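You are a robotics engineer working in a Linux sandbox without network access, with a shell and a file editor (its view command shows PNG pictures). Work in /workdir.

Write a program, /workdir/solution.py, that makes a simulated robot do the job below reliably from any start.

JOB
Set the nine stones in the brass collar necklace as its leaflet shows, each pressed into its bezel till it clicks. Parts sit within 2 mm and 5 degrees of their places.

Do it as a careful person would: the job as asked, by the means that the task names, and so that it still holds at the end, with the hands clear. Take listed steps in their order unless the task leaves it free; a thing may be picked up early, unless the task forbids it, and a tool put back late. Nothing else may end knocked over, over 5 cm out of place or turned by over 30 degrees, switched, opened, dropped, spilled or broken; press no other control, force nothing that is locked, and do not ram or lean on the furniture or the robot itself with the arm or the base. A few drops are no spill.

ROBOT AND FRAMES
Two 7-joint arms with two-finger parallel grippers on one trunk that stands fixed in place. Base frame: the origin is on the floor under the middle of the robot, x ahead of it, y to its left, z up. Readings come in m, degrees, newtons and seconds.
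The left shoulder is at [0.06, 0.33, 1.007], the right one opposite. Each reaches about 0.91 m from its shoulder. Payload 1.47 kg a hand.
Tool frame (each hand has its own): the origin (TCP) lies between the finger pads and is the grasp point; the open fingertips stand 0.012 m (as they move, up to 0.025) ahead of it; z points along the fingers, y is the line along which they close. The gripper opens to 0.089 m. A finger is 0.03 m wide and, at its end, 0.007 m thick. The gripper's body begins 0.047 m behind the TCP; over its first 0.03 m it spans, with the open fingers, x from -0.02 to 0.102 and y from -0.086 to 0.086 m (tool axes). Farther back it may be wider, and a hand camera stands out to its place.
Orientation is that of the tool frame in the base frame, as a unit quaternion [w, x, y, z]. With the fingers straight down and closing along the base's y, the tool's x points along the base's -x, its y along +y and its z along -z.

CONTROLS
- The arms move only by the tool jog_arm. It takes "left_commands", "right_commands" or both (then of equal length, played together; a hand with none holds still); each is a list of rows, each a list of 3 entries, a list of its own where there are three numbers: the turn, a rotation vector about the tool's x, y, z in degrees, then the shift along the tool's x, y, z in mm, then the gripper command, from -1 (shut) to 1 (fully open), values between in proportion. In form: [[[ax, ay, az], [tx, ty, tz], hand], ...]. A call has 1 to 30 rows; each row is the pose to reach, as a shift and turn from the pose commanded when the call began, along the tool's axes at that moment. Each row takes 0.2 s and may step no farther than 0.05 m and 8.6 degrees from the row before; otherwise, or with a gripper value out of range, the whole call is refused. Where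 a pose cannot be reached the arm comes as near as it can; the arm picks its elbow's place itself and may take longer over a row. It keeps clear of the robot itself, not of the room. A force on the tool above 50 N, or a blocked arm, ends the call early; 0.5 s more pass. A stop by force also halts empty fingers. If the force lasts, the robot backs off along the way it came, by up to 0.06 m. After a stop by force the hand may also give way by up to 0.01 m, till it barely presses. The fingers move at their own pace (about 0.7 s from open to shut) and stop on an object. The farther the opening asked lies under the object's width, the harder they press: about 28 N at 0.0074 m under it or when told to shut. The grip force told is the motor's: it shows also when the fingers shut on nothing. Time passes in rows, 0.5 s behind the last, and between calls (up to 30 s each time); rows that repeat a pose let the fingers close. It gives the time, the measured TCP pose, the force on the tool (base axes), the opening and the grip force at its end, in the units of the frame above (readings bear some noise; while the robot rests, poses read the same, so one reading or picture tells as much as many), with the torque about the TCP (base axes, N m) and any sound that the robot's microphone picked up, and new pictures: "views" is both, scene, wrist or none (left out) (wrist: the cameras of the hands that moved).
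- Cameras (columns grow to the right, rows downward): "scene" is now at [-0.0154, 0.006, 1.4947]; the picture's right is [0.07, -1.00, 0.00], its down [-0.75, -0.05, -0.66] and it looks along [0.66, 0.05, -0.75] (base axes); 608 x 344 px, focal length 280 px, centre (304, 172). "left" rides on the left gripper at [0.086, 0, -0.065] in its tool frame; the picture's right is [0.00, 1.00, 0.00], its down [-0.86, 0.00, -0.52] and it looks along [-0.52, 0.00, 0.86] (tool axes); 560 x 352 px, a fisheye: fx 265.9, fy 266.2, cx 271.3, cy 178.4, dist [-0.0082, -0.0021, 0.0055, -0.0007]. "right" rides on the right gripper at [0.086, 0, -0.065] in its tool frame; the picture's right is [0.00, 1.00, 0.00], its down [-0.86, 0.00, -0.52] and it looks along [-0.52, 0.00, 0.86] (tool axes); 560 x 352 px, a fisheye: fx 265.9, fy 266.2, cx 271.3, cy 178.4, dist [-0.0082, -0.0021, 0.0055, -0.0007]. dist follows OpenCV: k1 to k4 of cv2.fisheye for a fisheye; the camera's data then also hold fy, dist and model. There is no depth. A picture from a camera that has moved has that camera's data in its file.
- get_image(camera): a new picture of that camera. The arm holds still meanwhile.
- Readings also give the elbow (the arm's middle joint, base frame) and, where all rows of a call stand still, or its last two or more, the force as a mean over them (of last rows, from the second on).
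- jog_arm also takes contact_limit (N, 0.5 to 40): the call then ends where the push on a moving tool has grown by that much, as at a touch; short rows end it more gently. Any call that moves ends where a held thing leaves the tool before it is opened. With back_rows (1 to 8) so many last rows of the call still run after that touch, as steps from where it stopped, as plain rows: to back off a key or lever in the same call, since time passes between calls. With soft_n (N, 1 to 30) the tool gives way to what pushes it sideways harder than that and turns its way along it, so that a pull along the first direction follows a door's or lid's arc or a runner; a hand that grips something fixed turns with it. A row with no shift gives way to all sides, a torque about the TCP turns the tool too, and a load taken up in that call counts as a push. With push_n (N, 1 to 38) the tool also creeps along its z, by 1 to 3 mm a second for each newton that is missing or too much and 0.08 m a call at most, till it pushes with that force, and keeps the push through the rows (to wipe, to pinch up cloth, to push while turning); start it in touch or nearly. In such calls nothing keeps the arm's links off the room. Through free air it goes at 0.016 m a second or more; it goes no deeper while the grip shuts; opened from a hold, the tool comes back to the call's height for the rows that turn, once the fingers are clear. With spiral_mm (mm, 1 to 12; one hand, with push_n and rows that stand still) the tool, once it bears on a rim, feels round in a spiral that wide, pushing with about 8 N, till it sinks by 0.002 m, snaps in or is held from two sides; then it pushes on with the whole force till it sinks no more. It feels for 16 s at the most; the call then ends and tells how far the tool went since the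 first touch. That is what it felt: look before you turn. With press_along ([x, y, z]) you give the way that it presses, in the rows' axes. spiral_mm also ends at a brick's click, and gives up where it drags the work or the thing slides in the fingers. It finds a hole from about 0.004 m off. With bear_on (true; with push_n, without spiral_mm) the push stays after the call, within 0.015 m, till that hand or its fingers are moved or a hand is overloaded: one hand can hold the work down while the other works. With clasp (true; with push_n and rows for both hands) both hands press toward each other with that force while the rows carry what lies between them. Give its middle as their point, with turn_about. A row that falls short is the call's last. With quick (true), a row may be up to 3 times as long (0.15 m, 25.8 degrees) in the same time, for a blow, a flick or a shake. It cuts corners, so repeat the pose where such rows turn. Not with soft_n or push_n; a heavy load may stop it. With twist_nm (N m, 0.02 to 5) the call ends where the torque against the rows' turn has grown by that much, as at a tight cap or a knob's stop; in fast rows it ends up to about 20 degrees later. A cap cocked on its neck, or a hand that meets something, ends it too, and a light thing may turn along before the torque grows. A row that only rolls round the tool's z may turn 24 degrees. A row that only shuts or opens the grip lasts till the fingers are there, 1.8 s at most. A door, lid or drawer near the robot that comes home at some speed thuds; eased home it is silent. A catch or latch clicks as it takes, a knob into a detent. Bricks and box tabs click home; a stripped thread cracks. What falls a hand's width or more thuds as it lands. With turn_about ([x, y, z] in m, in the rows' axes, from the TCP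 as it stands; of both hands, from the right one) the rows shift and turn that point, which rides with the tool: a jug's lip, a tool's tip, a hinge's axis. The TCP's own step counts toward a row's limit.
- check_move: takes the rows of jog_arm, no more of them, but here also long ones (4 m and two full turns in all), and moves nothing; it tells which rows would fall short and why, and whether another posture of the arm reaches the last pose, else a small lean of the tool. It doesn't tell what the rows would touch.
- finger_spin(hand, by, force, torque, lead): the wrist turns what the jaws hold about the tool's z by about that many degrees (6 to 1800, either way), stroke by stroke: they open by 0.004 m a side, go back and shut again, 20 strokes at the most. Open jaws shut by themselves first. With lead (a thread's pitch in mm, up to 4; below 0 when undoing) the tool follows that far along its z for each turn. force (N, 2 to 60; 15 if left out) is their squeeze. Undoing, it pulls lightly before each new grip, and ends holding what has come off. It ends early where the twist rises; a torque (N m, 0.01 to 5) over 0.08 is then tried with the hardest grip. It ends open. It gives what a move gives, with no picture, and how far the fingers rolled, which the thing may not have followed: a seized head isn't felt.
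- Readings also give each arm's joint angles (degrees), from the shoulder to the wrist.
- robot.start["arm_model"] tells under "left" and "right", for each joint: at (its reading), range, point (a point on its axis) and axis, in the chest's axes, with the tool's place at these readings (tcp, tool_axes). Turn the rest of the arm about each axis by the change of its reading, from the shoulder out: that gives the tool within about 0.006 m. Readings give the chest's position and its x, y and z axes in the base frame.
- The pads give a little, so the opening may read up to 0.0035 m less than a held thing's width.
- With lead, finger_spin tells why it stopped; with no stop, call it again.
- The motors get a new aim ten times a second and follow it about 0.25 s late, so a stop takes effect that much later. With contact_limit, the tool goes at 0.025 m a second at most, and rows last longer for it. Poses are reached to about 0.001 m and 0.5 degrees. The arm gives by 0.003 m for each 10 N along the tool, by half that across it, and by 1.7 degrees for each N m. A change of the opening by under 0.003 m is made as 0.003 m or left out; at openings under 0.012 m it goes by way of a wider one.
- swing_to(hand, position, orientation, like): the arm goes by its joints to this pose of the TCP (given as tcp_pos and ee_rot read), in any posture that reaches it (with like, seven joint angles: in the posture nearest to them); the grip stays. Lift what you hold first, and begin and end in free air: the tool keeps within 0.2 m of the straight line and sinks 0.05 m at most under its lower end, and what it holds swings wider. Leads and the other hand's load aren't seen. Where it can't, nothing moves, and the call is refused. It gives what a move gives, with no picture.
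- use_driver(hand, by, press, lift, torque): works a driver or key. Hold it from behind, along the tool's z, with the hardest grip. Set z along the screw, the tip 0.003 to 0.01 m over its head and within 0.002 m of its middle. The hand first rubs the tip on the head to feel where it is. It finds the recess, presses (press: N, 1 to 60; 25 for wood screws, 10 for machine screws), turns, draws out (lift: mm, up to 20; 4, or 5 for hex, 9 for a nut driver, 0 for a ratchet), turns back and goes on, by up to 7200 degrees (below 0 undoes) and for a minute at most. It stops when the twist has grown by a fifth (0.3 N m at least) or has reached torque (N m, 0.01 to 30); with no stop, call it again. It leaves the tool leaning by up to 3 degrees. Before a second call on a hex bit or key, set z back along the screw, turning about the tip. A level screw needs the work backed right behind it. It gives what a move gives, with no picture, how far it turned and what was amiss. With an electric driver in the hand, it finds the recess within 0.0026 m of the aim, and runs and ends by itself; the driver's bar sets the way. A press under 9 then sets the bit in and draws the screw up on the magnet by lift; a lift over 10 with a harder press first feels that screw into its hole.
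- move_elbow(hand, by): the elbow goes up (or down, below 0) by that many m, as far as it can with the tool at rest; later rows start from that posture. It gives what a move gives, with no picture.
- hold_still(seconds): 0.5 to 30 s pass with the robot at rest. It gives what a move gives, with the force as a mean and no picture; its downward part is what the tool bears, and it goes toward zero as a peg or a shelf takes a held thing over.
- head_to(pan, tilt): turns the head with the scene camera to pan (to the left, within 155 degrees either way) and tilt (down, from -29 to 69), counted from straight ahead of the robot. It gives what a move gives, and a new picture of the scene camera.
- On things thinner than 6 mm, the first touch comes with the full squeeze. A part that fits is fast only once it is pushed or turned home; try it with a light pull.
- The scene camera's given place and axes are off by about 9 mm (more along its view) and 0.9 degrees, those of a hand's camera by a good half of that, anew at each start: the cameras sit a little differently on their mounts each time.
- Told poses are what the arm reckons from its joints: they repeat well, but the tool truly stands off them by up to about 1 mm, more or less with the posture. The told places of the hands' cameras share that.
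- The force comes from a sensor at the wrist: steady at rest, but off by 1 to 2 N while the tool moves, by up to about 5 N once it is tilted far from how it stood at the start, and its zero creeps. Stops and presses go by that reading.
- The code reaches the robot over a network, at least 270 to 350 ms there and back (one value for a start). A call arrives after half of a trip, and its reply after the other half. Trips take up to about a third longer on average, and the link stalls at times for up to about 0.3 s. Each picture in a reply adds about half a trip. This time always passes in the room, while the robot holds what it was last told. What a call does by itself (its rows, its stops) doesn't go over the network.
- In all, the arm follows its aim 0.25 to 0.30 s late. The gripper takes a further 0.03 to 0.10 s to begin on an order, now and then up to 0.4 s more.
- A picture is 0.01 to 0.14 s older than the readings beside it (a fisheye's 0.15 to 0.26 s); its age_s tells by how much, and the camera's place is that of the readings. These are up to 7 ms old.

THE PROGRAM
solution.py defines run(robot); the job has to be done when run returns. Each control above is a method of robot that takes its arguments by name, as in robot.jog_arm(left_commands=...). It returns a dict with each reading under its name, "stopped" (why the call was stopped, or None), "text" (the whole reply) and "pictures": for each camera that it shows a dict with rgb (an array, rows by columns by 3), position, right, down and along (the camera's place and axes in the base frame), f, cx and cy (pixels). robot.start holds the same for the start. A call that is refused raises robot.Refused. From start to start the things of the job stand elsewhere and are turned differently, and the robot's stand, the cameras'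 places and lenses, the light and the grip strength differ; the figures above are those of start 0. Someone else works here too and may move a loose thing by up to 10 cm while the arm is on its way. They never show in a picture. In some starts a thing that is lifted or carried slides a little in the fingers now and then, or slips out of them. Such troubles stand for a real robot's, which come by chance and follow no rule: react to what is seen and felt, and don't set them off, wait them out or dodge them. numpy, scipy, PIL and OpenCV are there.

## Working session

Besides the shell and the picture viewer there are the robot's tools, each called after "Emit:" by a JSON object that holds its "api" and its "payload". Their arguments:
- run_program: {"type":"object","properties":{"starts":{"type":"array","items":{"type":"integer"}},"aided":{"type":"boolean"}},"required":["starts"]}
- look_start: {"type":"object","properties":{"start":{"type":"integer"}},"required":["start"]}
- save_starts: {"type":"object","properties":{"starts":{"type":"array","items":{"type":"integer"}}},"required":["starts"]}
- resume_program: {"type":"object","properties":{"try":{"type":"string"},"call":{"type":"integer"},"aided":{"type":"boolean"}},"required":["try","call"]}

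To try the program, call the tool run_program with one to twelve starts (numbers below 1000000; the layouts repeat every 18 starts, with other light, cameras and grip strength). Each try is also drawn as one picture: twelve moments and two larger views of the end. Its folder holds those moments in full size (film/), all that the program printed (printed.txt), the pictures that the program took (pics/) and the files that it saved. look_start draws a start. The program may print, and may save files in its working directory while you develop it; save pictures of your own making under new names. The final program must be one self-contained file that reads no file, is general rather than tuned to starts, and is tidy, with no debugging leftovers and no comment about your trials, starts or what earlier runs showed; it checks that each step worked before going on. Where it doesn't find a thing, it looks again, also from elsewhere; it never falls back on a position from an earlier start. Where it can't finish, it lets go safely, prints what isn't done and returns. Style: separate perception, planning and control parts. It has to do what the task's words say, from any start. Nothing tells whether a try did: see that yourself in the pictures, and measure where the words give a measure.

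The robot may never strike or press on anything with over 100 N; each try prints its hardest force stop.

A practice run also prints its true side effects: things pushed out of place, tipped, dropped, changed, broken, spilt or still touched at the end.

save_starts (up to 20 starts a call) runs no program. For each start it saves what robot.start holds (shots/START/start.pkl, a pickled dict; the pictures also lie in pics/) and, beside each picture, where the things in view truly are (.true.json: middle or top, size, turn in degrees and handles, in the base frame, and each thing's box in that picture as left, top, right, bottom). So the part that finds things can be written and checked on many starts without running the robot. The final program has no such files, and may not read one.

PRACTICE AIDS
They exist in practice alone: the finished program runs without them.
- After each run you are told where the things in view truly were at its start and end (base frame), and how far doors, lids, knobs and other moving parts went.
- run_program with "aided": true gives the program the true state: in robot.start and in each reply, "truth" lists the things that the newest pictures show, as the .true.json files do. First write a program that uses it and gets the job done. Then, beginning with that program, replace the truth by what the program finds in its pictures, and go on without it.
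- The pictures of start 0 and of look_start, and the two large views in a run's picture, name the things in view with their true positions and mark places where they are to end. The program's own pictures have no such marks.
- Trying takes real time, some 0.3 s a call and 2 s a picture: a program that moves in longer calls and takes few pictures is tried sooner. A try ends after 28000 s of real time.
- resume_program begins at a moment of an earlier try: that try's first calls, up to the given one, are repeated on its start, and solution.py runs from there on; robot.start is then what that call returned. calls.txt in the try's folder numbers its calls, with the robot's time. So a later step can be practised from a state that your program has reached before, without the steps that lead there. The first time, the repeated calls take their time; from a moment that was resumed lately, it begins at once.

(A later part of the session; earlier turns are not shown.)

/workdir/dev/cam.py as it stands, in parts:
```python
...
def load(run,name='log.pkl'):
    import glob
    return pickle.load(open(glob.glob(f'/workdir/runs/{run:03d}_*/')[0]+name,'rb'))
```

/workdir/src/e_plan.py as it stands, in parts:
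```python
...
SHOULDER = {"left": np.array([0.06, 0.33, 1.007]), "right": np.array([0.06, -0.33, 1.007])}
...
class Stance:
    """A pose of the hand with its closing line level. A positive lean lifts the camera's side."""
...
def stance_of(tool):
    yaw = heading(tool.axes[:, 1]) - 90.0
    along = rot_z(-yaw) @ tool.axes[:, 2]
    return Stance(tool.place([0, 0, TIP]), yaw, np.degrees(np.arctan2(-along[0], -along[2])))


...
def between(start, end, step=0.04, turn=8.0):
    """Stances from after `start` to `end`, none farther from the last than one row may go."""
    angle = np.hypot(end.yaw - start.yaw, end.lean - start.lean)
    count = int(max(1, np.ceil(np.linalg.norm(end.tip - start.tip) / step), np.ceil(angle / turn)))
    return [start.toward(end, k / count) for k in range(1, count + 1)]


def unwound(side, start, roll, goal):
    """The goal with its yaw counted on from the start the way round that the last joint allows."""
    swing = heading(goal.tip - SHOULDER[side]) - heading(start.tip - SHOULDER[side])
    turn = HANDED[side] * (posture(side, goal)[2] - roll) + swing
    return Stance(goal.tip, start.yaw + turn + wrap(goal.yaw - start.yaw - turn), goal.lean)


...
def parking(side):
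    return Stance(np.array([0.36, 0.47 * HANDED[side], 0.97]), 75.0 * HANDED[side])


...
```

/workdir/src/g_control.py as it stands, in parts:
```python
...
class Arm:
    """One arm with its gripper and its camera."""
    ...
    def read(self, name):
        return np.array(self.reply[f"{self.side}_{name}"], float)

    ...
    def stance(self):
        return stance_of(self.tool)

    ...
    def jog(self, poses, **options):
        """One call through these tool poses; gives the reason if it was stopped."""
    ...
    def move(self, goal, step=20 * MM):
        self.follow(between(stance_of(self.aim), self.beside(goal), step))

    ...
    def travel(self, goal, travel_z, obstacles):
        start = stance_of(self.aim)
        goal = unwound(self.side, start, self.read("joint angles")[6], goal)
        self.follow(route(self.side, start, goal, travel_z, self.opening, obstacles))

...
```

```bash
cd /workdir && cat src/d3_stone.py dev/trace.py build.sh; ls runs runs/009_start0; wc runs/009_*/trace.txt
```

```text
# ---------------------------------------------------------------------------- the pose of a stone

def edge_inset(kind, normals):
    """How far inside its true outline a stone's edge shows: most where its glossy wall mirrors the table."""
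    slope = np.degrees(np.arcsin(np.clip(normals[..., 2], -1, 1)))
    if kind.name in ("white", "red"):
        return np.full_like(slope, 0.2 * MM if kind.name == "white" else 0.3 * MM)
    return np.interp(slope, (-40, -30, -20, -10, 0, 10, 40), (0.2, 0.4, 1.0, 1.2, 0.5, 0.35, 0.3)) * MM


def planes_through(view, pixels, outward):
    """Normals of the planes through the camera that touch an outline at these pixels."""
    normals = unit(np.cross(view.rays(pixels + outward[:, ::-1] * [-1, 1]), view.rays(pixels)))
    return normals * np.sign((normals * view.rays(pixels + outward)).sum(1))[:, None]


def stone_layers(view, kind):
    """The picture as Lab colours, with a fourth layer that is high on stones of this kind."""
    tone = tones(view.rgb)
    measure = {"green": -1.5 * tone[..., 0], "white": 0.7 * tone[..., 2]}.get(kind.name, tone[..., 0])
    return np.dstack([cv2.cvtColor(view.rgb / 255, cv2.COLOR_RGB2Lab), measure]).astype(np.float32)


def edge_strength(view, kind, pixels):
    """Along rows of pixels that lead outward from a stone: how much each looks like its edge, 0 to 1."""
    if kind not in view.layers:
        view.layers[kind] = stone_layers(view, kind)
    values = view.sample(pixels, view.layers[kind])
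    slope = ndimage.gaussian_filter1d(values[..., :3], 3.5, axis=1, order=1) / PROFILE_STEP
    sharp = np.linalg.norm(slope * [1.0 if kind.name == "white" else 0.5, 1.0, 1.0], axis=-1)
    fall = -ndimage.gaussian_filter1d(values[..., 3], 5.0, axis=1, order=1) / PROFILE_STEP
    least = 0.3 if kind.name == "white" else 0.0
    return sharp / (sharp + 8.0) * np.clip(fall / 0.05, least, 1.0), sharp


def trace_outline(view, kind, place):
    """The closed line round a place that follows the stone's edge best, as pixels."""
    centre = view.project(place)
    scale = view.focal[0] / np.linalg.norm(place - view.camera.origin)
    longest = np.linalg.norm(kind.points, axis=1).max()
    angles = np.radians(np.arange(0, 360, 6))
    outward = np.c_[np.cos(angles), np.sin(angles)]
    for slack in (6 * MM, 3 * MM):
        radii = np.arange(max(7 * MM - slack, 2 * MM) * scale, (longest + slack) * scale * 1.1, PROFILE_STEP)
        pixels = centre + outward[:, None] * radii[:, None]
        gain = edge_strength(view, kind, pixels)[0] * view.shows(pixels)
        bend = 0.15 * (np.log(radii[:, None] / radii) / (angles[1] - angles[0])) ** 2
        total, came_from = np.zeros(len(radii)), []
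        for row in np.vstack([gain] * 3):
            options = total - bend
            came_from.append(options.argmax(1))
            total = options.max(1) + row
        path = [total.argmax()]
        for back in came_from[:0:-1]:
            path.append(back[path[-1]])
        line = centre + outward * radii[path[::-1][len(angles):2 * len(angles)], None]
        centre = 0.5 * (line.min(0) + line.max(0))
    return line


def touching_planes(view, line):
    """Outward normals of planes through the camera that touch the traced outline."""
    angles = np.radians(np.arange(0, 360, 12))
    outward = np.c_[np.cos(angles), np.sin(angles)]
    return planes_through(view, line[(outward @ line.T).argmax(1)], outward)


def attitudes(kind):
    """Turns that cover every way in which a stone can lie."""
    spins = np.arange(0, kind.symmetry or 1, 15.0)
    turns = [(side, tilt, spin - side) for tilt in (0, 12, 22, 33, 50, 70, 90, 110, 135, 158, 180)
             for side in np.linspace(0, 360, 1 + round(20 * np.sin(np.radians(tilt)) ** 0.5), endpoint=False)
             for spin in spins]
    return Rotation.from_euler("ZYZ", turns, degrees=True).as_matrix()


def rough_poses(views, kind, place):
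    """For each way of lying (flat, tilted, on its side, upside down) the poses that fit the outlines best."""
    planes = [touching_planes(view, trace_outline(view, kind, place)) for view in views]
    normals = np.vstack(planes)
    limits = np.concatenate([n @ view.camera.origin for view, n in zip(views, planes)])
    turns = attitudes(kind)
    targets = limits - np.array([kind.extent(normals @ turn) for turn in turns]) + edge_inset(kind, normals @ turns)
    weights = np.ones_like(targets)
    for _ in range(4):
        weighted = normals * weights[..., None]
        origins = np.linalg.solve(weighted.transpose(0, 2, 1) @ normals,
                                  (weighted * targets[..., None]).sum(1)[..., None])[..., 0]
        misfit = (origins @ normals.T - targets) / (0.6 * MM)
        weights = 1 / (1 + misfit ** 2)
    cost = np.log1p(misfit ** 2).mean(1)
    tilts = np.degrees(np.arccos(np.clip(turns[:, 2, 2], -1, 1)))
    chosen = []
    for low, high, count in ((-1, 5, 1), (5, 45, 3), (45, 120, 1), (120, 181, 2)):
        options = np.flatnonzero((tilts > low) & (tilts <= high))
        chosen += list(options[np.argsort(cost[options])[:count]])
    return [Pose(origins[i], turns[i]) for i in chosen if cost[i] < cost.min() + 0.7]


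def silhouette(view, kind, pose, count=56):
    """Points of the stone, in its own frame, evenly round its outline in the picture; their pixels and normals."""
    pixels = view.project(pose.place(kind.points))
    hull = cv2.convexHull(pixels.astype(np.float32), returnPoints=False)[:, 0]
    hull = np.append(hull, hull[0])
    run = np.append(0, np.linalg.norm(np.diff(pixels[hull], axis=0), axis=1).cumsum())

    def at(values, shift=0.0):
        marks = ((np.arange(count) + shift) / count % 1) * run[-1]
        return np.stack([np.interp(marks, run, column) for column in values[hull].T], 1)

    normals = unit(at(pixels, 0.5) - at(pixels, -0.5))[:, ::-1] * [1, -1]
    return at(kind.points), at(pixels), normals


def stone_edges(view, kind, pose, reach, shift=0.0):
    """Where the picture has the stone's edge near its outline, and the share of the outline that shows."""
    points, pixels, normals = silhouette(view, kind, pose)
    inset = edge_inset(kind, planes_through(view, pixels, normals) @ pose.axes) * view.focal[0] \
        / np.linalg.norm(pose.origin - view.camera.origin)
    pixels = pixels + shift - inset[:, None] * normals
    offsets = np.arange(-reach - 3, reach + 3.01, PROFILE_STEP)
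    strength, sharp = edge_strength(view, kind, pixels[:, None] + normals[:, None] * offsets[:, None])
    crest = sharp >= ndimage.maximum_filter1d(sharp, 3, axis=1)
    rating = strength * crest * np.exp(-0.5 * (offsets / reach) ** 2) * (abs(offsets) <= reach)
    index = rating.argmax(1)
    around = np.clip(index[:, None] + [-1, 0, 1], 0, len(offsets) - 1)
    offset = offsets[index] + peaks(np.take_along_axis(sharp, around, 1), np.array([0.0, 0.0, 0.0]))[0]
    shown = view.shows(pixels)
    good = shown & (rating.max(1) > 0.05)
    return (points[good], (pixels + normals * (offset + inset)[:, None])[good], normals[good]), shown.sum()


def fit_stone(views, kind, guess, sigma, reaches=(3, 2, 1.5), wobble=0.5):
    """The stone's pose by its edges, and the share of its outlines that agrees with it.

    sigma bounds the change (shift and turn, base axes); each picture may lie `wobble` pixels off.
    """
    count = len(views)
    sigma = np.concatenate([sigma, [0.3], [wobble] * 2 * count])
    total, agreement = np.zeros(len(sigma)), 0.0
    for reach in reaches:
        shifts = total[7:].reshape(-1, 2)
        found = [stone_edges(view, kind, guess.nudged(total), reach, shift) for view, shift in zip(views, shifts)]

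        def misfit(x):
            x = total + x
            pose = guess.nudged(x)
            return np.concatenate([edge_misfit(view, pose, edges, x[6]) + edges[2] @ shift
                                   for view, (edges, _), shift in zip(views, found, x[7:].reshape(-1, 2))])

        if sum(len(edges[0]) for edges, _ in found) < 8 * count:
            return guess, 0.0
        step, _ = robust_fit(misfit, [1e-5] * 3 + [1e-3] * 3 + [0.1] * (1 + 2 * count), -total, sigma, max(0.4, reach / 4))
        agreement = np.exp(-(misfit(step) / 0.6) ** 2).sum() / sum(shown for _, shown in found)
        total = total + step
    return guess.nudged(total), agreement


FREE = np.array([3 * MM] * 3 + [0.2] * 3)
LYING_FLAT = np.array([3 * MM, 3 * MM, 0.4 * MM, 1e-4, 1e-4, 0.2])
LEAST_AGREEMENT = 0.45


def locate_stone(views, kind, place, collar):
    """The stone near a place, or None.

    From above, a stone on its dome has nearly the outline of one propped on an edge.
    Only on the open pad, where nothing can prop it, are the two told apart.
    """
    on_pad = on_open_pad(collar, place)
    levels = resting_levels(collar, place)

    def gap(pose):
        return min((Stone(kind, pose).lowest - level for level in levels), key=abs)

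    def merit(fit):
        pose, agreement = fit
        return agreement - 0.04 * min((gap(pose) / MM) ** 2, 4) - 0.2 * (on_pad and 12 < pose.tilt < 50)

    fits = [fit_stone(views, kind, guess, FREE, (3, 2, 1.5, 1.5))
            for guess in rough_poses(views, kind, place) if on_pad or guess.tilt < 120]
    pose, agreement = max(fits, key=merit, default=(None, 0.0))
    if agreement < LEAST_AGREEMENT:
        return None
    if pose.tilt < 9:
        level = Pose(pose.origin, rot_z(pose.yaw))
        if abs(gap(level)) < 1.8 * MM:
            level, level_agreement = fit_stone(views, kind, level.shifted(-gap(level) * UP), LYING_FLAT)
            if level_agreement > agreement - 0.08:
                return Stone(kind, Pose(level.origin, rot_z(level.yaw)), flat=True)
    return Stone(kind, pose)


def check_stone(view, stone):
    """The stone's pose anew from one picture, at its known height and tilt, or None if it is not there."""
    sigma = np.array([2 * MM, 2 * MM, 0.1 * MM, 1e-3, 1e-3, 0.08 if stone.kind.symmetry else 1e-3])
    fits = [fit_stone([view], stone.kind, stone.pose, sigma, reaches, wobble=0.02)
            for reaches in ((3, 2, 1.5), (6, 4, 2, 1.5))]
    pose, agreement = max(fits, key=lambda fit: fit[1])
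    return pose if agreement > LEAST_AGREEMENT else None




# ---- dev tracing (not part of the final program)
import pickle, functools, traceback
np.set_printoptions(precision=1, suppress=True, linewidth=200)
LOG=[]; OUT=open('trace.txt','w'); NOW={'t':0,'truth':{}, 'job':None,'n':0}
def say(*a): print('[%d %.0f]'%(NOW['n'],NOW['t']),*a,file=OUT,flush=True)
def mm(p): return np.round(np.asarray(p)*1000,1)
class Proxy:
    def __init__(s,r): s._r=r; s.start=r.start; s.Refused=r.Refused
    def __getattr__(s,n):
        f=getattr(s._r,n)
        def g(**k):
            r=f(**k); NOW['t']=r.get('time_s',NOW['t']); NOW['n']+=1
            if r.get('truth'): NOW['truth']=r['truth']
            if r.get('pictures'): NOW['pic']=r['pictures']
            extra=[l for l in r['text'].split('\n') if l and not l.startswith(('left','right','chest','head','time','stops so far','truth'))]
            if n=='jog_arm':
                side='left' if 'left_commands' in k else 'right'; opts={a:b for a,b in k.items() if 'commands' not in a}
                if opts or extra or np.linalg.norm(r[side+'_ft_force'])>4.5:
                    say('    jog',side[0],list(opts),mm(r[side+'_tcp_pos']),'F',r[side+'_ft_force'],'op',r[side+'_opening'],[e.replace('the force on the tool changed by as much as was asked; the commanded pose now lies on the row\'s line, as far along as the tool got','touch')[:260] for e in extra])
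            return r
        return g
def desc(x):
    if isinstance(x,Arm): return x.side[0]
    if isinstance(x,Kind): return x.name
    if isinstance(x,Pose): return 'P(%s y%.1f t%.1f)'%(mm(x.origin),x.yaw,x.tilt)
    if isinstance(x,Stance): return 'S(%s y%.1f l%.1f)'%(mm(x.tip),wrap(x.yaw),x.lean)
    if isinstance(x,Stone): return 'Stone(%s %s flat=%s low %.1f)'%(x.kind.name,desc(x.pose),x.flat,x.lowest*1000)
    if isinstance(x,Sighting): return '%s%s%.2f'%(x.kind.name,mm(x.place).round(),x.strength)
    if isinstance(x,Carry): return 'Carry(%.1f %s %s -> %s %s)'%(x.cost,x.side,desc(x.pick),desc(x.put),'bezel' if x.into_bezel else 'pad')
    if isinstance(x,(tuple,list)): return '('+', '.join(desc(y) for y in x if not isinstance(y,(View,Job)))+')'
    if isinstance(x,View): return 'view'
    if isinstance(x,np.ndarray): return str(mm(x)) if x.size<7 else 'arr'
    if isinstance(x,(float,np.floating)): return '%.4g'%x
    return str(x)
def traced(f,name,pre=True,args=True):
    @functools.wraps(f)
    def g(*a,**k):
        if pre: say('>',name,desc(a) if args else '')
        r=f(*a,**k)
        if r is not None or not pre: say('  =',name,desc(r))
        return r
    return g
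for n in 'examine pick lay_down insert press_home search find_collar'.split(): setattr(Job,n,traced(getattr(Job,n),n))
for n in 'plan line_up'.split(): setattr(Job,n,traced(getattr(Job,n),n,False))
calibrate=traced(calibrate,'calibrate',False)
_fc=fit_collar
def fit_collar(v,g,*a,**k):
    r=_fc(v,g,*a,**k)
    if 'slack' not in k: say('    collar',desc(r[0]),r[1],'moved',mm(r[0].origin-g.origin),'%.2f'%wrap(r[0].yaw-g.yaw))
    return r
_fs=fit_stone
def fit_stone(*a,**k):
    r=_fs(*a,**k); NOW.setdefault('ag',[]).append((round(r[0].tilt),round(float(r[1]),2))); return r
_cs=check_stone
def check_stone(v,st,*a,**k):
    NOW['ag']=[]; r=_cs(v,st,*a,**k); LOG[-1]['check']=(st.kind.name,st.pose.origin,st.pose.axes,None if r is None else (r.origin,r.axes))
    say('    check pic',len(LOG)-1,None if r is None else (mm((r.origin-st.pose.origin)@rot_z(NOW['yaw'])),round(wrap(r.yaw-st.pose.yaw),1)),[a for _,a in NOW['ag']]); return r
_ls=locate_stone
def locate_stone(vs,kind,place,collar):
    NOW['ag']=[]; r=_ls(vs,kind,place,collar); T=[t for t in NOW['truth'] if kind.name in t['name'] and t['name'].endswith('stone')]
    t=min(T,key=lambda t:np.linalg.norm(place-t['centre']),default=None)
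    LOG[-1]['locate']=(kind.name,place,collar.origin,collar.axes)
    say('    locate pic',len(LOG)-1,NOW['ag'],'TRUE',t and (t['centre'],t['yaw'],t['tilt'])); return r
_look=Arm.look
def look(s):
    v=_look(s); NOW['yaw']=s.stance.yaw; LOG.append(dict(pic=NOW['pic'][s.side],side=s.side,tool=(s.tool.origin,s.tool.axes),opening=s.opening,mount=s.mount.copy(),truth=NOW['truth'],n=NOW['n'])); return v
Arm.look=look
_ns=Job.note_stones
def note_stones(s,*a):
    old=list(s.loose); _ns(s,*a); say('    seen',desc([x for x in s.loose if not any(x is o for o in old)]))
Job.note_stones=note_stones
_so=Arm.set_opening
def set_opening(s,o): _so(s,o); say('    opening %.1f -> %.1f'%(o*1000,s.opening*1000),desc(s.stance))
Arm.set_opening=set_opening
_tr=Trouble.__init__
def _ti(s,*a): Exception.__init__(s,*a); say('!! TROUBLE',*a)
Trouble.__init__=_ti
_run=run
def run(robot):
    try: _run(Proxy(robot))
    except Exception: say(traceback.format_exc()); raise
    finally: say('END'); pickle.dump(LOG,open('log.pkl','wb'))
#!/bin/sh
# ./build.sh [final]
cd /workdir
if [ "$1" = final ]; then cat src/[a-h]*.py > solution.py; else cat src/[a-h]*.py dev/trace.py > solution.py; fi
python3 -m py_compile solution.py && wc -l solution.py
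runs:
002_start1
003_start1
004_start1
005_start1
006_start1
007_start0
007_start14
008_start11
008_start12
008_start14
008_start16
008_start17
008_start3
008_start6
008_start9
009_start0
009_start1
009_start14
009_start3

runs/009_start0:
calls.txt
film
film.png
log.pkl
pics
printed.txt
solution.py
trace.txt
  157  2065 13060 runs/009_start0/trace.txt
  119  1509  9212 runs/009_start1/trace.txt
  153  2078 13024 runs/009_start14/trace.txt
  363  5254 31524 runs/009_start3/trace.txt
  792 10906 66820 total
```

```bash
cd /workdir && cut -c1-230 runs/009_start1/trace.txt | sed -n 1,80p; head -5 runs/009_start1/calls.txt | cut -c1-400
```

```text
[21 35]   = calibrate ([ 3.3 -3.   7.6 -5.3  4.8 -1.7], P([609.2 -39.8 772.3] y-86.3 t0.0), 0.0005373)
[21 35]     seen (green[ 478. -237.  752.]0.47, white[ 560. -228.  752.]0.46, red[ 598. -236.  752.]0.45, pink[ 482. -288.  752.]0.35)
[40 69]   = calibrate ([ 5.7 -0.8  3.4  4.4 -3.4  8.5], P([608.9 -40.9 771.9] y-86.6 t0.0), 0.0009349)
[40 69]     seen (green[738. 510. 752.]0.55, purple[561. 250. 752.]0.47, green[735. 444. 752.]0.43, green[474. 165. 752.]0.40, red[511. 187. 752.]0.39, pink[625. 184. 752.]0.34, white[478. 259. 752.]0.25)
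[40 69] > examine (purple[561. 250. 752.]0.47)
[41 74]     opening 88.8 -> 88.8 S([587.8 -24.9 866.5] y-136.2 l0.0)
[47 82]     seen (purple[559. 250. 752.]0.50)
[47 82]     locate pic 20 [(1, 0.74), (1, 0.74), (1, 0.74), (1, 0.74), (46, 0.44), (0, 0.73)] TRUE ([0.559, 0.25, 0.753], -25.0, 0)
[47 82]   = examine (l, Stone(purple P([559.2 249.7 753.1] y-205.1 t0.0) flat=True low 745.6))
[47 82]   = plan Carry(0.0 left S([559.2 249.7 750.3] y-115.1 l0.0) -> S([511.6 -46.7 776.5] y-176.6 l0.0) bezel)
[47 82] > pick (l, Stone(purple P([559.2 249.7 753.1] y-205.1 t0.0) flat=True low 745.6), S([559.2 249.7 750.3] y-115.1 l0.0))
[49 87]     opening 37.0 -> 36.6 S([460.7 204.8 808.2] y144.3 l-0.0)
[51 91]     check pic 21 (array([-0.2,  0.3,  0. ]), np.float64(-0.3)) [0.64, 0.64]
[52 95]     jog l ['contact_limit'] [559.6 249.6 775.5] F [0.3, 0.1, 0.0] op 0.0366 []
[53 97]     opening 0.0 -> 26.6 S([559.6 249.6 750.6] y-115.2 l-0.1)
[54 98]   = pick P([ 0.2 -0.  22.3] y-269.7 t179.9)
[54 98] > insert (l, purple, P([ 0.2 -0.  22.3] y-269.7 t179.9), 0)
[56 101]     collar P([608.9 -41.2 771.5] y-86.4 t0.2) 175 moved [ 0.  -0.3 -0.5] 0.23
[56 101]     check pic 22 (array([-0.3,  0.3,  0. ]), np.float64(1.3)) [0.61, 0.61]
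[56 101]   = line_up (S([511.1 -47.1 776.4] y-177.4 l0.0), 0)
[58 106]     jog l ['contact_limit'] [511.2 -47.3 802.4] F [0.4, 0.1, 0.5] op 0.0266 ['stopped in row 12 (left hand): touch']
[59 108]     jog l ['contact_limit'] [511.2 -47.3 802.4] F [0.3, 0.3, 0.4] op 0.0266 ['stopped in row 4 (left hand): touch']
[60 110]     opening 31.6 -> 31.4 S([511.1 -47.3 777.4] y-177.4 l-0.1)
[61 111]   = insert 0
[61 111] > press_home (l, purple, 0)
[62 113]     opening 0.0 -> 0.0 S([511.2 -47.1 807.6] y-177.4 l-0.1)
[64 117]     jog l ['contact_limit'] [512.  -47.3 811.5] F [0.3, 0.0, 0.7] op 0.0 ['stopped in row 11 (left hand): touch']
[65 119]     jog l ['contact_limit'] [512.  -47.4 811.5] F [0.1, 0.2, 0.6] op 0.0 ['stopped in row 5 (left hand): touch']
[66 121]     jog l [] [512.2 -47.4 811.4] F [-2.1, 1.4, 5.7] op 0.0 []
[67 123]     jog l [] [512.2 -47.3 811.3] F [-2.4, 1.7, 9.6] op 0.0 []
[68 124]     jog l [] [511.9 -47.2 811.3] F [-1.0, 1.1, 14.0] op 0.0 []
[69 126]     jog l [] [511.7 -47.2 811.1] F [-0.7, 1.3, 20.4] op 0.0 []
[70 128]     jog l [] [511.3 -46.8 810.2] F [0.2, 1.2, 25.6] op 0.0 ['heard: snap']
[71 130] > examine (pink[ 482. -288.  752.]0.35)
[73 136]     opening 88.8 -> 88.8 S([ 359.1 -469.6  969.7] y-75.2 l0.2)
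[79 144]     seen (green[ 477. -240.  752.]0.44, pink[ 482. -289.  752.]0.36)
[79 144]     locate pic 25 [(1, 0.89), (1, 0.89), (0, 0.89), (1, 0.9), (58, 0.6), (0, 0.89)] TRUE ([0.482, -0.288, 0.753], 17.0, 0)
[79 144]   = examine (r, Stone(pink P([ 482.5 -288.3  753.5] y6.4 t0.0) flat=True low 746.0))
[79 144]   = plan Carry(0.2 right S([ 482.5 -288.3  750.7] y81.4 l0.0) -> S([523.  -87.3 776.3] y93.6 l0.0) bezel)
[79 144] > pick (r, Stone(pink P([ 482.5 -288.3  753.5] y6.4 t0.0) flat=True low 746.0), S([ 482.5 -288.3  750.7] y81.4 l0.0))
[81 148]     opening 32.3 -> 31.8 S([ 536.  -382.8  808.1] y-120.1 l0.3)
[83 154]     check pic 26 (array([ 0.2,  0.5, -0. ]), np.float64(0.0)) [0.72, 0.72]
[84 158]     jog r ['contact_limit'] [ 481.7 -286.8  776.5] F [0.0, 0.1, 0.1] op 0.0318 []
[85 160]     opening 0.0 -> 21.8 S([ 481.7 -286.7  751.6] y81.2 l-0.2)
[86 162]   = pick P([ 1.2 -0.  23. ] y74.8 t179.7)
[86 162] > insert (r, pink, P([ 1.2 -0.  23. ] y74.8 t179.7), 0)
[88 164]     collar P([609.  -40.3 771.8] y-86.3 t0.1) 133 moved [ 0.   0.9 -0.2] 0.10
[88 164]     check pic 27 (array([-0.4, -0.2,  0. ]), np.float64(-0.0)) [0.54, 0.54]
[88 164]   = line_up (S([522.8 -85.  777.3] y93.5 l0.0), 24.57)
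[90 169]     jog r ['contact_limit'] [523.3 -84.5 805.4] F [-0.5, -0.7, 0.0] op 0.0218 ['stopped in row 10 (right hand): touch']
[91 170]     jog r ['contact_limit'] [523.4 -84.5 803.5] F [-0.5, -0.6, 0.3] op 0.0218 ['stopped in row 5 (right hand): touch']
[92 172]     jog r ['contact_limit'] [523.4 -84.6 803.5] F [0.0, -0.2, 0.0] op 0.0218 ['stopped in row 5 (right hand): touch']
[93 174]     opening 26.8 -> 26.3 S([523.5 -84.6 778.5] y93.5 l0.5)
[94 175]   = insert 24.57
[94 175] > press_home (r, pink, 24.57)
[95 177]     opening 0.0 -> 0.0 S([523.7 -84.4 808.1] y93.5 l0.5)
[97 181]     jog r ['contact_limit'] [523.2 -86.  812.5] F [-0.3, -0.1, 0.5] op 0.0 ['stopped in row 10 (right hand): touch']
[98 183]     jog r ['contact_limit'] [523.5 -85.8 812.5] F [-0.3, -0.4, 0.6] op 0.0 ['stopped in row 5 (right hand): touch']
[99 185]     jog r [] [523.7 -85.6 812.3] F [-2.5, -1.4, 5.8] op 0.0 []
[100 187]     jog r [] [523.6 -85.7 812.2] F [-2.4, -0.9, 8.4] op 0.0 []
[101 188]     jog r [] [523.2 -85.7 812. ] F [-0.4, -0.5, 14.7] op 0.0 []
[102 190]     jog r [] [523.  -85.8 811.9] F [-1.7, -1.4, 23.9] op 0.0 []
[103 192]     jog r [] [522.8 -86.2 810.8] F [-1.4, -2.0, 27.3] op 0.0 ['heard: snap']
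[104 194] > examine (pink[625. 184. 752.]0.34)
[107 203]     opening 88.8 -> 88.8 S([359.8 470.  970.2] y75.0 l-0.0)
[113 213]     seen (pink[625. 184. 752.]0.33)
[113 213]     locate pic 30 [(13, 0.57), (27, 0.7), (27, 0.72), (25, 0.72), (38, 0.53)] TRUE ([0.625, 0.184, 0.751], 78.0, 23)
[113 213]   = examine (l, Stone(pink P([625.1 183.3 750.8] y-0.2 t24.8) flat=False low 739.7))
[113 213]   = plan Carry(1.3 left S([625.7 179.4 747.2] y-80.2 l0.0) -> S([589.  -40.7 776.3] y15.0 l-24.0) pad)
[113 213] > pick (l, Stone(pink P([625.1 183.3 750.8] y-0.2 t24.8) flat=False low 739.7), S([625.7 179.4 747.2] y-80.2 l0.0))
[115 217]     opening 32.6 -> 32.9 S([524.1 138.7 808. ] y144.0 l-0.1)
[117 222]     check pic 31 (array([-0.1,  0.7,  0. ]), np.float64(0.0)) [0.72, 0.73]
[118 226]     jog l ['contact_limit'] [625.9 179.5 772.5] F [0.5, 0.4, -0.2] op 0.0329 []
[119 228]     opening 0.0 -> 21.5 S([625.8 179.5 747.6] y-80.2 l0.0)
[120 230]   = pick P([ 4.   0.6 21.6] y-80.1 t155.3)
[120 230] > lay_down (l, pink, P([ 4.   0.6 21.6] y-80.1 t155.3), -24)
[122 236] !! TROUBLE the left arm fell short
[122 236] > search ()
[123 237] !! TROUBLE the left arm fell short
[123 237] > search ()
1 2.9 s jog_arm
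2 6.0 s jog_arm
3 7.4 s head_to
4 11.9 s jog_arm
5 12.2 s get_image
```

```bash
cd /workdir && cat > solution.py <<'E'
def run(robot):
    print(robot.start["text"][:2500])
E
grep -n "TROUBLE" runs/009_start0/trace.txt | head -3; grep -n "TROUBLE" runs/009_start14/trace.txt | head -12;  grep -n "TROUBLE" runs/009_start3/trace.txt | head
```

```text
64:[108 207] !! TROUBLE the right arm fell short
66:[109 208] !! TROUBLE the right arm fell short
71:[118 226] !! TROUBLE the right arm fell short
46:[87 173] !! TROUBLE the right arm fell short
61:[103 213] !! TROUBLE stopped in row 7 (left hand): the held thing left the tool; the commanded pose is now the measured one
91:[138 280] !! TROUBLE the pink stone did not click
152:[282 516] !! TROUBLE a pink stone could not be set
48:[89 178] !! TROUBLE stopped in row 8 (right hand): the held thing left the tool; the commanded pose is now the measured one
111:[164 337] !! TROUBLE stopped in row 18 (left hand): the held thing left the tool; the commanded pose is now the measured one
328:[407 861] !! TROUBLE the left arm fell short
```

Emit:
{"api": "resume_program", "payload": {"try": "009_start1", "call": 122}}

```text
start 1: the program ran to its end; ended at 236 s after 0 calls; force stops 0; side effects: stone is still touched; picture: runs/010_start1/film.png
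truly, at the start (base frame, m): brass collar on its setting block middle [0.569, -0.043, 0.758], turned -86.0 degrees; square red stone middle [0.509, 0.188, 0.753], turned 99.0 degrees; round white stone middle [0.56, -0.227, 0.753], turned -96.0 degrees; oval green stone middle [0.479, -0.236, 0.753], turned -8.0 degrees; round pink stone middle [0.625, 0.184, 0.751], turned 78.0 degrees; large purple stone middle [0.559, 0.25, 0.753], turned -25.0 degrees; round pink stone middle [0.482, -0.288, 0.753], turned 17.0 degrees; oval green stone middle [0.473, 0.166, 0.753], turned 140.0 degrees; round white stone middle [0.477, 0.254, 0.753], turned -23.0 degrees; square red stone middle [0.597, -0.235, 0.753], turned -169.0 degrees; blue stone board middle [0.575, -0.272, 0.743], turned -92.0 degrees; grey stone board middle [0.528, 0.239, 0.743], turned -79.0 degrees; necklace leaflet middle [0.826, -0.026, 0.873], turned -99.0 degrees
truly, at the end (base frame, m): brass collar on its setting block middle [0.569, -0.043, 0.758], turned -86.0 degrees; square red stone middle [0.509, 0.188, 0.753], turned 99.0 degrees; round white stone middle [0.56, -0.227, 0.753], turned -96.0 degrees; oval green stone middle [0.479, -0.236, 0.753], turned -8.0 degrees; round pink stone middle [0.606, 0.045, 0.814], turned -78.0 degrees; large purple stone middle [0.511, -0.046, 0.779], turned -88.0 degrees; round pink stone middle [0.523, -0.086, 0.779], turned 28.0 degrees; oval green stone middle [0.473, 0.166, 0.753], turned 140.0 degrees; round white stone middle [0.477, 0.254, 0.753], turned -23.0 degrees; square red stone middle [0.597, -0.235, 0.753], turned -169.0 degrees; necklace leaflet middle [0.826, -0.026, 0.873], turned -99.0 degrees; grey stone board middle [0.528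, 0.239, 0.743], turned -79.0 degrees; blue stone board middle [0.575, -0.272, 0.743], turned -92.0 degrees; spindle cap middle [0.735, 0.45, 0.747], turned 90.0 degrees
time_s: 235.8
left_tcp_pos: [0.6072, 0.0442, 0.8362]
left_ee_rot: [-0.062, 0.866, -0.484, -0.107]
left_ft_force: [0.6, 0.4, -0.2]
left_ft_torque: [-0.05, 0.1, 0.02]
left_opening: 0.0215
left_grasp_force: 27.6
left_joint angles: [175.3, -78.7, -92.7, 62.2, -79.2, 107.1, -0.9]
left_elbow: [0.3508, 0.3009, 1.0623]
left hand out of reach, approached as far as the arm can: row 1 (row 1: joint 1 at its end (1 is at the shoulder); short by 0.007 m and 7.0 degrees)
right_tcp_pos: [0.3613, -0.4711, 0.9938]
right_ee_rot: [-0.001, 0.608, 0.794, 0.001]
right_ft_force: [-0.1, 0.0, 0.1]
right_ft_torque: [0.01, 0.0, 0.02]
right_opening: 0.0
right_grasp_force: 22.4
right_joint angles: [-0.5, -29.9, -20.9, 138.5, -10.7, 70.3, -120.1]
right_elbow: [-0.0441, -0.3479, 1.2851]
left joints allow a turn about the tool's z of: [170.0, -170.0]
chest position: [-0.0001, 0.0001, 1.0071]
chest axes: [[1.0, 0.0, 0.0], [0.0, 1.0, 0.0], [0.0, 0.0, 1.0]]
head pan, tilt: [-0.1, 50.1]
```

```bash
cd /workdir && python3 - <<'E'
import pickle,numpy as np
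s=pickle.load(open('shots/0/start.pkl','rb'))
m=s['arm_model']
for side in ('left','right'):
    print(side, {k:v for k,v in m[side].items() if k!='joints'} if isinstance(m[side],dict) else '')
    for j in m[side].get('joints',[]): print('  ',j)
print([k for k in m])
E
sed -n 40,66p runs/009_start0/trace.txt | cut -c1-200 | grep -v jog; echo; sed -n 30,95p runs/009_start14/trace.txt | cut -c1-260
```

```text
left {'at': [-54.51, -15.43, 7.72, 119.8, 2.14, 75.52, 132.42], 'range': [[-175.0, 175.0], [-116.0, 118.0], [-175.0, 175.0], [-3.0, 181.0], [-175.0, 175.0], [-95.0, 178.0], [-175.0, 175.0]], 'point': [[0.06, 0.33, 0.0], [0.06, 0.33, 0.0], [0.0147, 0.2665, 0.2824], [0.0496, 0.3033, 0.2963], [0.2884, 0.5605, 0.2856], [0.2884, 0.5605, 0.2856], [0.3397, 0.6165, 0.1885]], 'axis': [[0.0, 0.0, -1.0], [-0.8142, 0.5806, 0.0], [0.1545, 0.2167, -0.9639], [-0.7316, 0.6808, 0.0357], [-0.653, -0.7149, 0.2502], [-0.7384, 0.6743, -0.0005], [-0.0002, 0.0005, 1.0]], 'slides': [False, False, False, False, False, False, False], 'tcp': [0.3397, 0.6165, 0.0387], 'tool_axes': [[-1.0, -0.0004, -0.0002], [-0.0004, 1.0, -0.0005], [0.0002, -0.0005, -1.0]]}
right {'at': [60.88, -21.0, -21.66, 116.65, -7.73, 83.01, -138.62], 'range': [[-175.0, 175.0], [-116.0, 118.0], [-175.0, 175.0], [-3.0, 181.0], [-175.0, 175.0], [-95.0, 178.0], [-175.0, 175.0]], 'point': [[0.06, -0.33, 0.0], [0.06, -0.33, 0.0], [0.0089, -0.4218, 0.2735], [0.048, -0.3914, 0.291], [0.3165, -0.1678, 0.3259], [0.3165, -0.1678, 0.3259], [0.3736, -0.1175, 0.2289]], 'axis': [[0.0, 0.0, 1.0], [-0.8736, 0.4866, 0.0], [-0.1744, -0.3132, 0.9336], [-0.6444, 0.7532, 0.1323], [0.7437, 0.6575, -0.1209], [-0.6624, 0.7491, -0.0012], [0.0014, -0.0004, -1.0]], 'slides': [False, False, False, False, False, False, False], 'tcp': [0.3738, -0.1175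, 0.0791], 'tool_axes': [[-1.0, -0.0019, -0.0014], [-0.0019, 1.0, -0.0004], [0.0014, -0.0004, -1.0]]}
['left', 'right']
[81 152]     opening 31.7 -> 31.7 S([647.1 -56.  779.6] y92.9 l5.8)
[82 153]   = insert 0
[82 153] > press_home (l, purple, 0)
[83 155]     opening 0.0 -> 0.0 S([647.8 -55.5 807.9] y92.9 l5.8)
[92 174] > examine (pink[ 618. -175.  752.]0.34)
[94 180]     opening 88.8 -> 88.8 S([ 359.6 -470.2  969.5] y-75.0 l0.2)
[100 189]     seen (pink[ 618. -175.  752.]0.35)
[100 189]     locate pic 30 [(10, 0.49), (36, 0.78), (37, 0.79), (34, 0.8), (43, 0.71)] TRUE ([0.617, -0.174, 0.752], -165.0, 32)
[100 189]   = examine (r, Stone(pink P([ 617.5 -174.3  751.4] y-4.3 t33.8) flat=False low 739.4))
[100 189]   = plan Carry(1.2 right S([ 620.7 -167.4  747.2] y-114.3 l0.0) -> S([650.4  19.9 778.9] y135.0 l30.0) pad)
[100 189] > pick (r, Stone(pink P([ 617.5 -174.3  751.4] y-4.3 t33.8) flat=False low 739.4), S([ 620.7 -167.4  747.2] y-114.3 l0.0))
[102 193]     opening 32.5 -> 32.7 S([ 671.3 -270.   806.7] y-119.7 l-0.1)
[104 195]     check pic 31 (array([-0. , -0.2, -0. ]), np.float64(0.0)) [0.76, 0.76]
[106 201]     opening 0.0 -> 22.4 S([ 618.3 -166.5  746. ] y-114.5 l-0.2)
[107 203]   = pick P([-7.4  2.4 19.5] y-110.0 t146.4)
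[107 203] > lay_down (r, pink, P([-7.4  2.4 19.5] y-110.0 t146.4), 30)
[108 207] !! TROUBLE the right arm fell short
[108 207] > examine (pink[684. 339. 752.]0.33)
[109 208] !! TROUBLE the right arm fell short

[67 128]     jog l [] [605.1 177.2 811.2] F [-1.2, 1.0, 9.7] op 0.0 []
[68 130]     jog l [] [605.1 177.1 811. ] F [-2.1, 2.1, 16.1] op 0.0 []
[69 132]     jog l [] [604.4 177.6 810.1] F [-0.1, 0.5, 20.1] op 0.0 ['heard: snap']
[70 134] > examine (pink[ 532. -191.  752.]0.34)
[73 142]     opening 88.8 -> 88.7 S([ 359.7 -469.9  970. ] y-75.1 l-0.0)
[79 152]     seen (pink[ 532. -192.  752.]0.36)
[79 152]     locate pic 25 [(3, 0.84), (2, 0.85), (2, 0.85), (2, 0.84), (56, 0.64), (0, 0.84)] TRUE ([0.531, -0.194, 0.747], 111.0, 0)
[79 152]   = examine (r, Stone(pink P([ 530.9 -194.2  747.5] y-5.9 t0.0) flat=True low 740.0))
[79 152]   = plan Carry(2.2 right S([ 534.8 -202.9  749.4] y114.1 l18.0) -> S([648.  159.5 781. ] y-154.6 l18.0) bezel)
[79 152] > pick (r, Stone(pink P([ 530.9 -194.2  747.5] y-5.9 t0.0) flat=True low 740.0), S([ 534.8 -202.9  749.4] y114.1 l18.0))
[81 156]     opening 32.4 -> 32.9 S([ 586.1 -286.4  807.8] y-120.1 l0.2)
[83 161]     check pic 26 (array([ 0.5, -0.3,  0. ]), np.float64(-0.0)) [0.74, 0.76]
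[84 166]     jog r ['contact_limit'] [ 531.6 -195.3  773.6] F [0.1, -0.4, 0.0] op 0.0329 []
[85 168]     opening 0.0 -> 20.7 S([ 534.9 -201.6  751.1] y114.1 l17.9)
[86 170]   = pick P([-9.8 -0.  24.3] y-238.8 t162.1)
[86 170] > insert (r, pink, P([-9.8 -0.  24.3] y-238.8 t162.1), 18)
[87 173] !! TROUBLE the right arm fell short
[87 173] > examine (pink[526. 408. 752.]0.33)
[89 181]     opening 88.8 -> 88.7 S([360.3 469.5 970.1] y75.2 l-0.0)
[95 192]     seen (pink[525. 407. 752.]0.34)
[95 192]     locate pic 29 [(1, 0.83), (1, 0.82), (1, 0.84), (1, 0.82), (59, 0.61), (0, 0.83)] TRUE ([0.526, 0.408, 0.753], -28.0, 0)
[95 192]   = examine (l, Stone(pink P([525.7 407.2 753.4] y2.0 t0.0) flat=True low 745.9))
[95 192]   = plan Carry(0.0 left S([525.7 407.2 750.6] y107.0 l0.0) -> S([563.  182.6 776.3] y145.4 l0.0) bezel)
[95 192] > pick (l, Stone(pink P([525.7 407.2 753.4] y2.0 t0.0) flat=True low 745.9), S([525.7 407.2 750.6] y107.0 l0.0))
[97 197]     opening 32.3 -> 32.5 S([579.3 311.9 806.8] y-120.2 l-0.0)
[99 202]     check pic 30 (array([ 0.7, -0.1, -0. ]), np.float64(-0.0)) [0.56, 0.57]
[100 207]     jog l ['contact_limit'] [524.1 407.6 774.8] F [0.2, 0.1, 0.3] op 0.0325 []
[101 209]     opening 0.0 -> 21.3 S([523.9 407.7 750. ] y106.7 l-0.4)
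[102 210]   = pick P([ 0.3 -0.  21.4] y-255.3 t179.5)
[102 210] > insert (l, pink, P([ 0.3 -0.  21.4] y-255.3 t179.5), 0)
[103 213]     jog l [] [560.3 185.3 831. ] F [0.5, 0.2, -0.1] op 0.0 ['stopped in row 7 (left hand): the held thing left the tool; the commanded pose is now the measured one']
[103 213] !! TROUBLE stopped in row 7 (left hand): the held thing left the tool; the commanded pose is now the measured one
[103 213] > search ()
[111 224]     collar P([571.   85.7 772.1] y-200.0 t0.1) 201 moved [-0.4  0.1  0.1] -0.40
[111 224]     seen (red[729. 327. 752.]0.57, white[638. 313. 752.]0.40, pink[554. 251. 752.]0.34, green[624. 408. 752.]0.29, white[408. 514. 752.]0.20, green[786. 594. 752.]0.19)
[111 224] > examine (pink[554. 251. 752.]0.34)
[112 229]     opening 88.8 -> 88.7 S([470.5 165.4 972.2] y29.9 l9.9)
[118 240]     seen (pink[555. 250. 752.]0.32)
[118 240]     locate pic 37 [(4, 0.73), (5, 0.69), (5, 0.73), (5, 0.68), (57, 0.53), (0, 0.69)] TRUE ([0.555, 0.252, 0.747], -2.0, 0)
[118 240]   = examine (l, Stone(pink P([554.3 251.7 747.5] y5.4 t0.0) flat=True low 740.0))
[118 240]   = plan Carry(0.0 left S([554.3 251.7 744.8] y65.4 l0.0) -> S([563.3 182.8 776.9] y145.0 l0.0) bezel)
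[118 240] > pick (l, Stone(pink P([554.3 251.7 747.5] y5.4 t0.0) flat=True low 740.0), S([554.3 251.7 744.8] y65.4 l0.0))
[120 244]     opening 32.4 -> 32.9 S([453.7 206.3 808.4] y143.9 l-0.2)
[122 248]     check pic 38 (array([ 0.4, -0. , -0. ]), np.float64(-0.0)) [0.52, 0.52]
[123 252]     jog l ['contact_limit'] [554.2 251.9 770.5] F [0.0, 0.0, 0.5] op 0.0329 []
[124 254]     opening 0.0 -> 21.7 S([554.2 252.  745.6] y65.3 l-0.1)
[125 256]   = pick P([-0.3 -0.  23. ] y60.0 t179.9)
[125 256] > insert (l, pink, P([-0.3 -0.  23. ] y60.0 t179.9), 0)
[127 259]     collar P([570.9  85.4 771.9] y-200.1 t0.0) 130 moved [-0.1 -0.3 -0.1] -0.09
[127 259]     check pic 39 (array([-0.2,  0. , -0. ]), np.float64(0.0)) [0.55, 0.55]
[127 259]   = line_up (S([563.4 182.5 777.3] y144.9 l0.0), 24.57)
[129 264]     jog l ['contact_limit'] [563.4 182.5 803.2] F [0.2, 0.2, 0.5] op 0.0217 ['stopped in row 10 (left hand): touch']
[130 266]     jog l ['contact_limit'] [563.5 182.5 803.2] F [0.1, 0.1, 0.5] op 0.0217 ['stopped in row 4 (left hand): touch']
[131 268]     opening 26.7 -> 26.4 S([563.4 182.4 778.2] y145.1 l-0.0)
[132 269]   = insert 24.57
[132 269] > press_home (l, pink, 24.57)
[133 271]     opening 0.0 -> 0.0 S([563.4 182.6 807.6] y145.2 l-0.0)
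[135 275]     jog l ['contact_limit'] [563.1 182.6 811.7] F [-0.4, 0.3, 0.8] op 0.0 ['stopped in row 11 (left hand): touch']
[136 277]     jog l ['contact_limit'] [563.3 182.2 811.7] F [-0.1, -0.1, 0.8] op 0.0 ['stopped in row 4 (left hand): touch']
[137 279]     jog l [] [563.4 182.1 811.4] F [-2.0, 1.3, 6.1] op 0.0 []
[138 280]     jog l [] [563.1 182.2 811.6] F [-0.1, 0.2, 1.6] op 0.0 ['heard: thud, thud', 'stopped in row 3 (right hand): the held thing left the tool; the commanded pose is now the measured one']
[138 280] !! TROUBLE the pink stone did not click
[139 282] > examine (pink[563. 183. 779.]1.00)
[140 284]     opening 88.8 -> 88.7 S([563.  182.2 807.4] y145.4 l0.0)
[146 293]     seen (pink[564. 182. 780.]0.36)
[146 293]     locate pic 42 [(7, 0.65), (7, 0.66), (7, 0.46), (6, 0.66), (52, 0.57), (0, 0.66)] TRUE ([0.564, 0.183, 0.78], 77.0, 0)
```

```bash
cd /workdir && cat src/[a-g]*.py > solution.py && cat >> solution.py <<'E'
np.set_printoptions(precision=0,suppress=True,linewidth=200)
def show(arm,tag):
    q=arm.read('joint angles'); e=arm.read('elbow')-SHOULDER[arm.side]
    print(tag,arm.side[0],(arm.stance.tip*1000).round(),'y%.0f'%arm.stance.yaw,'q',q,'el',(e*1000).round())
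def run(robot):
    arm=Arm(robot,'left'); none=np.zeros((0,3))
    def go(s,tag,z=0.83):
        try: arm.travel(s,z,none)
        except Trouble as t: print(t)
        show(arm,tag)
    show(arm,'start'); go(parking('left'),'park',0.97)
    arm.reply=robot.hold_still(seconds=5); show(arm,'rest')
    for k in range(3): arm.jog([arm.aim]*20); show(arm,'still rows')
    goal=unwound('left',stance_of(arm.aim),arm.read('joint angles')[6],Stance(np.array([0.6,0.1,0.84]),-20.,0.))
    for s in between(stance_of(arm.aim),goal,0.06,20)[:]:
        arm.move(s,0.04); show(arm,' step')
    for k in range(3):
        go(Stance(np.array([0.5,0.25,0.84]),-115.,0.),'a')
        go(Stance(np.array([0.5,0.0,0.84]),100.,0.),'b')
        go(Stance(np.array([0.55,0.0,0.84]),15.,-24.),'c')
        go(parking('left'),'park',0.97)
    go(Stance(np.array([0.55,0.2,0.9]),60.,0.),'d')
    for by in (0.1,0.1):
        arm.reply=robot.move_elbow(hand='left',by=by); show(arm,'elbow'); print(arm.reply['time_s'],[l for l in arm.reply['text'].split('\n') if not l.startswith(('left_','right_','chest','head'))])
E
```

```text
(no output)
```

Emit:
{"api": "run_program", "payload": {"starts": [1]}}

```text
start 1: the program ran to its end; ended at 101 s after 29 calls; force stops 0; side effects: none; picture: runs/011_start1/film.png
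truly, at the start (base frame, m): brass collar on its setting block middle [0.569, -0.043, 0.758], turned -86.0 degrees; square red stone middle [0.509, 0.188, 0.753], turned 99.0 degrees; round white stone middle [0.56, -0.227, 0.753], turned -96.0 degrees; oval green stone middle [0.479, -0.236, 0.753], turned -8.0 degrees; round pink stone middle [0.625, 0.184, 0.751], turned 78.0 degrees; large purple stone middle [0.559, 0.25, 0.753], turned -25.0 degrees; round pink stone middle [0.482, -0.288, 0.753], turned 17.0 degrees; oval green stone middle [0.473, 0.166, 0.753], turned 140.0 degrees; round white stone middle [0.477, 0.254, 0.753], turned -23.0 degrees; square red stone middle [0.597, -0.235, 0.753], turned -169.0 degrees; blue stone board middle [0.575, -0.272, 0.743], turned -92.0 degrees; grey stone board middle [0.528, 0.239, 0.743], turned -79.0 degrees; necklace leaflet middle [0.826, -0.026, 0.873], turned -99.0 degrees
truly, at the end (base frame, m): brass collar on its setting block middle [0.569, -0.043, 0.758], turned -86.0 degrees; square red stone middle [0.509, 0.188, 0.753], turned 99.0 degrees; round white stone middle [0.56, -0.227, 0.753], turned -96.0 degrees; oval green stone middle [0.479, -0.236, 0.753], turned -8.0 degrees; round pink stone middle [0.625, 0.184, 0.751], turned 78.0 degrees; large purple stone middle [0.559, 0.25, 0.753], turned -25.0 degrees; round pink stone middle [0.482, -0.288, 0.753], turned 17.0 degrees; oval green stone middle [0.473, 0.166, 0.753], turned 140.0 degrees; round white stone middle [0.477, 0.254, 0.753], turned -23.0 degrees; square red stone middle [0.597, -0.235, 0.753], turned -169.0 degrees; grey stone board middle [0.528, 0.239, 0.743], turned -79.0 degrees; blue stone board middle [0.575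, -0.272, 0.743], turned -92.0 degrees; crank handle middle [0.665, 0.479, 0.759], turned -90.0 degrees; spindle cap middle [0.735, 0.45, 0.747], turned 90.0 degrees; necklace leaflet middle [0.826, -0.026, 0.873], turned -99.0 degrees; empty yellow core middle [0.735, 0.51, 0.771], turned -90.0 degrees
42.  272.]
still rows l [360. 470. 970.] y75 q [   8.  -32.  -28.  138.  -15.   72. -116.] el [-113.   42.  272.]
still rows l [360. 470. 970.] y75 q [   8.  -32.  -28.  138.  -15.   72. -116.] el [-113.   42.  272.]
 step l [390. 423. 954.] y63 q [  15.  -28.  -26.  139.  -13.   68. -121.] el [-89.  47. 280.]
 step l [420. 378. 938.] y51 q [  21.  -22.  -26.  138.  -11.   63. -127.] el [-55.  45. 289.]
 step l [450. 331. 922.] y40 q [  26.  -15.  -25.  135.   -7.   59. -134.] el [-19.  34. 295.]
 step l [480. 285. 905.] y28 q [  31.   -7.  -24.  130.   -3.   56. -144.] el [ 21.  12. 297.]
 step l [510. 238. 889.] y16 q [  33.    2.  -22.  124.    1.   54. -154.] el [ 58. -15. 292.]
 step l [539. 193. 872.] y4 q [  34.   10.  -19.  117.    4.   54. -163.] el [ 94. -43. 279.]
 step l [570. 146. 856.] y-8 q [  33.   19.  -15.  108.    6.   54. -172.] el [128. -68. 260.]
 step l [600. 100. 840.] y-20 q [  19.   28.    4.   96.   -2.   56. -175.] el [173. -65. 233.]
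a l [500. 250. 840.] y-115 q [ 40.   4. -30. 131.   3.  45.  73.] el [ 68. -23. 289.]
b l [500.  -1. 840.] y-260 q [ 43.  22.  -6. 106.   3.  52. -45.] el [ 119. -102.  253.]
c l [550.   0. 840.] y15 q [  42.   21.   -3.  113.  -32.   36. -102.] el [ 115. -102.  255.]
park l [359. 470. 970.] y75 q [  14.  -34.  -32.  138.  -18.   73. -113.] el [-119.   59.  267.]
a l [500. 250. 840.] y-115 q [  8.   4.   2. 130.  -0.  46.  76.] el [ 71. -12. 289.]
b l [500.  -0. 840.] y-260 q [ 15.  23.  24. 106. -12.  53. -35.] el [149. -63. 250.]
c l [550.  -0. 840.] y15 q [ 15.  24.  28. 111. -47.  43. -92.] el [149. -64. 250.]
park l [360. 471. 971.] y75 q [ -14.  -29.   -9.  139.   -5.   70. -125.] el [-96. -15. 281.]
a l [500. 250. 840.] y-115 q [-20.   4.  31. 130.  -3.  46.  78.] el [ 73.  -2. 289.]
b l [500.  -1. 841.] y-260 q [ -8.  33.  53. 105. -30.  58. -23.] el [189. -15. 229.]
c l [550.  -0. 840.] y15 q [ -8.  34.  57. 109. -64.  55. -84.] el [194. -16. 225.]
park l [359. 470. 971.] y75 q [-127.   62.  127.  135.  -45.   93.  -86.] el [-112.  221.  164.]
d l [550. 200. 900.] y60 q [-54.  39.  83. 110. -41.  71. -76.] el [153. 122. 224.]
elbow l [550. 199. 900.] y60 q [ -16.   11.   33.  112.   -7.   58. -100.] el [104.   1. 279.]
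99.9 ['time_s: 99.9', 'left hand out of reach, approached as far as the arm can: row 1']
elbow l [550. 200. 900.] y60 q [ -17.   11.   33.  112.   -7.   58. -100.] el [104.   1. 279.]
101.0 ['time_s: 101.0', 'left hand out of reach, approached as far as the arm can: row 1']
```

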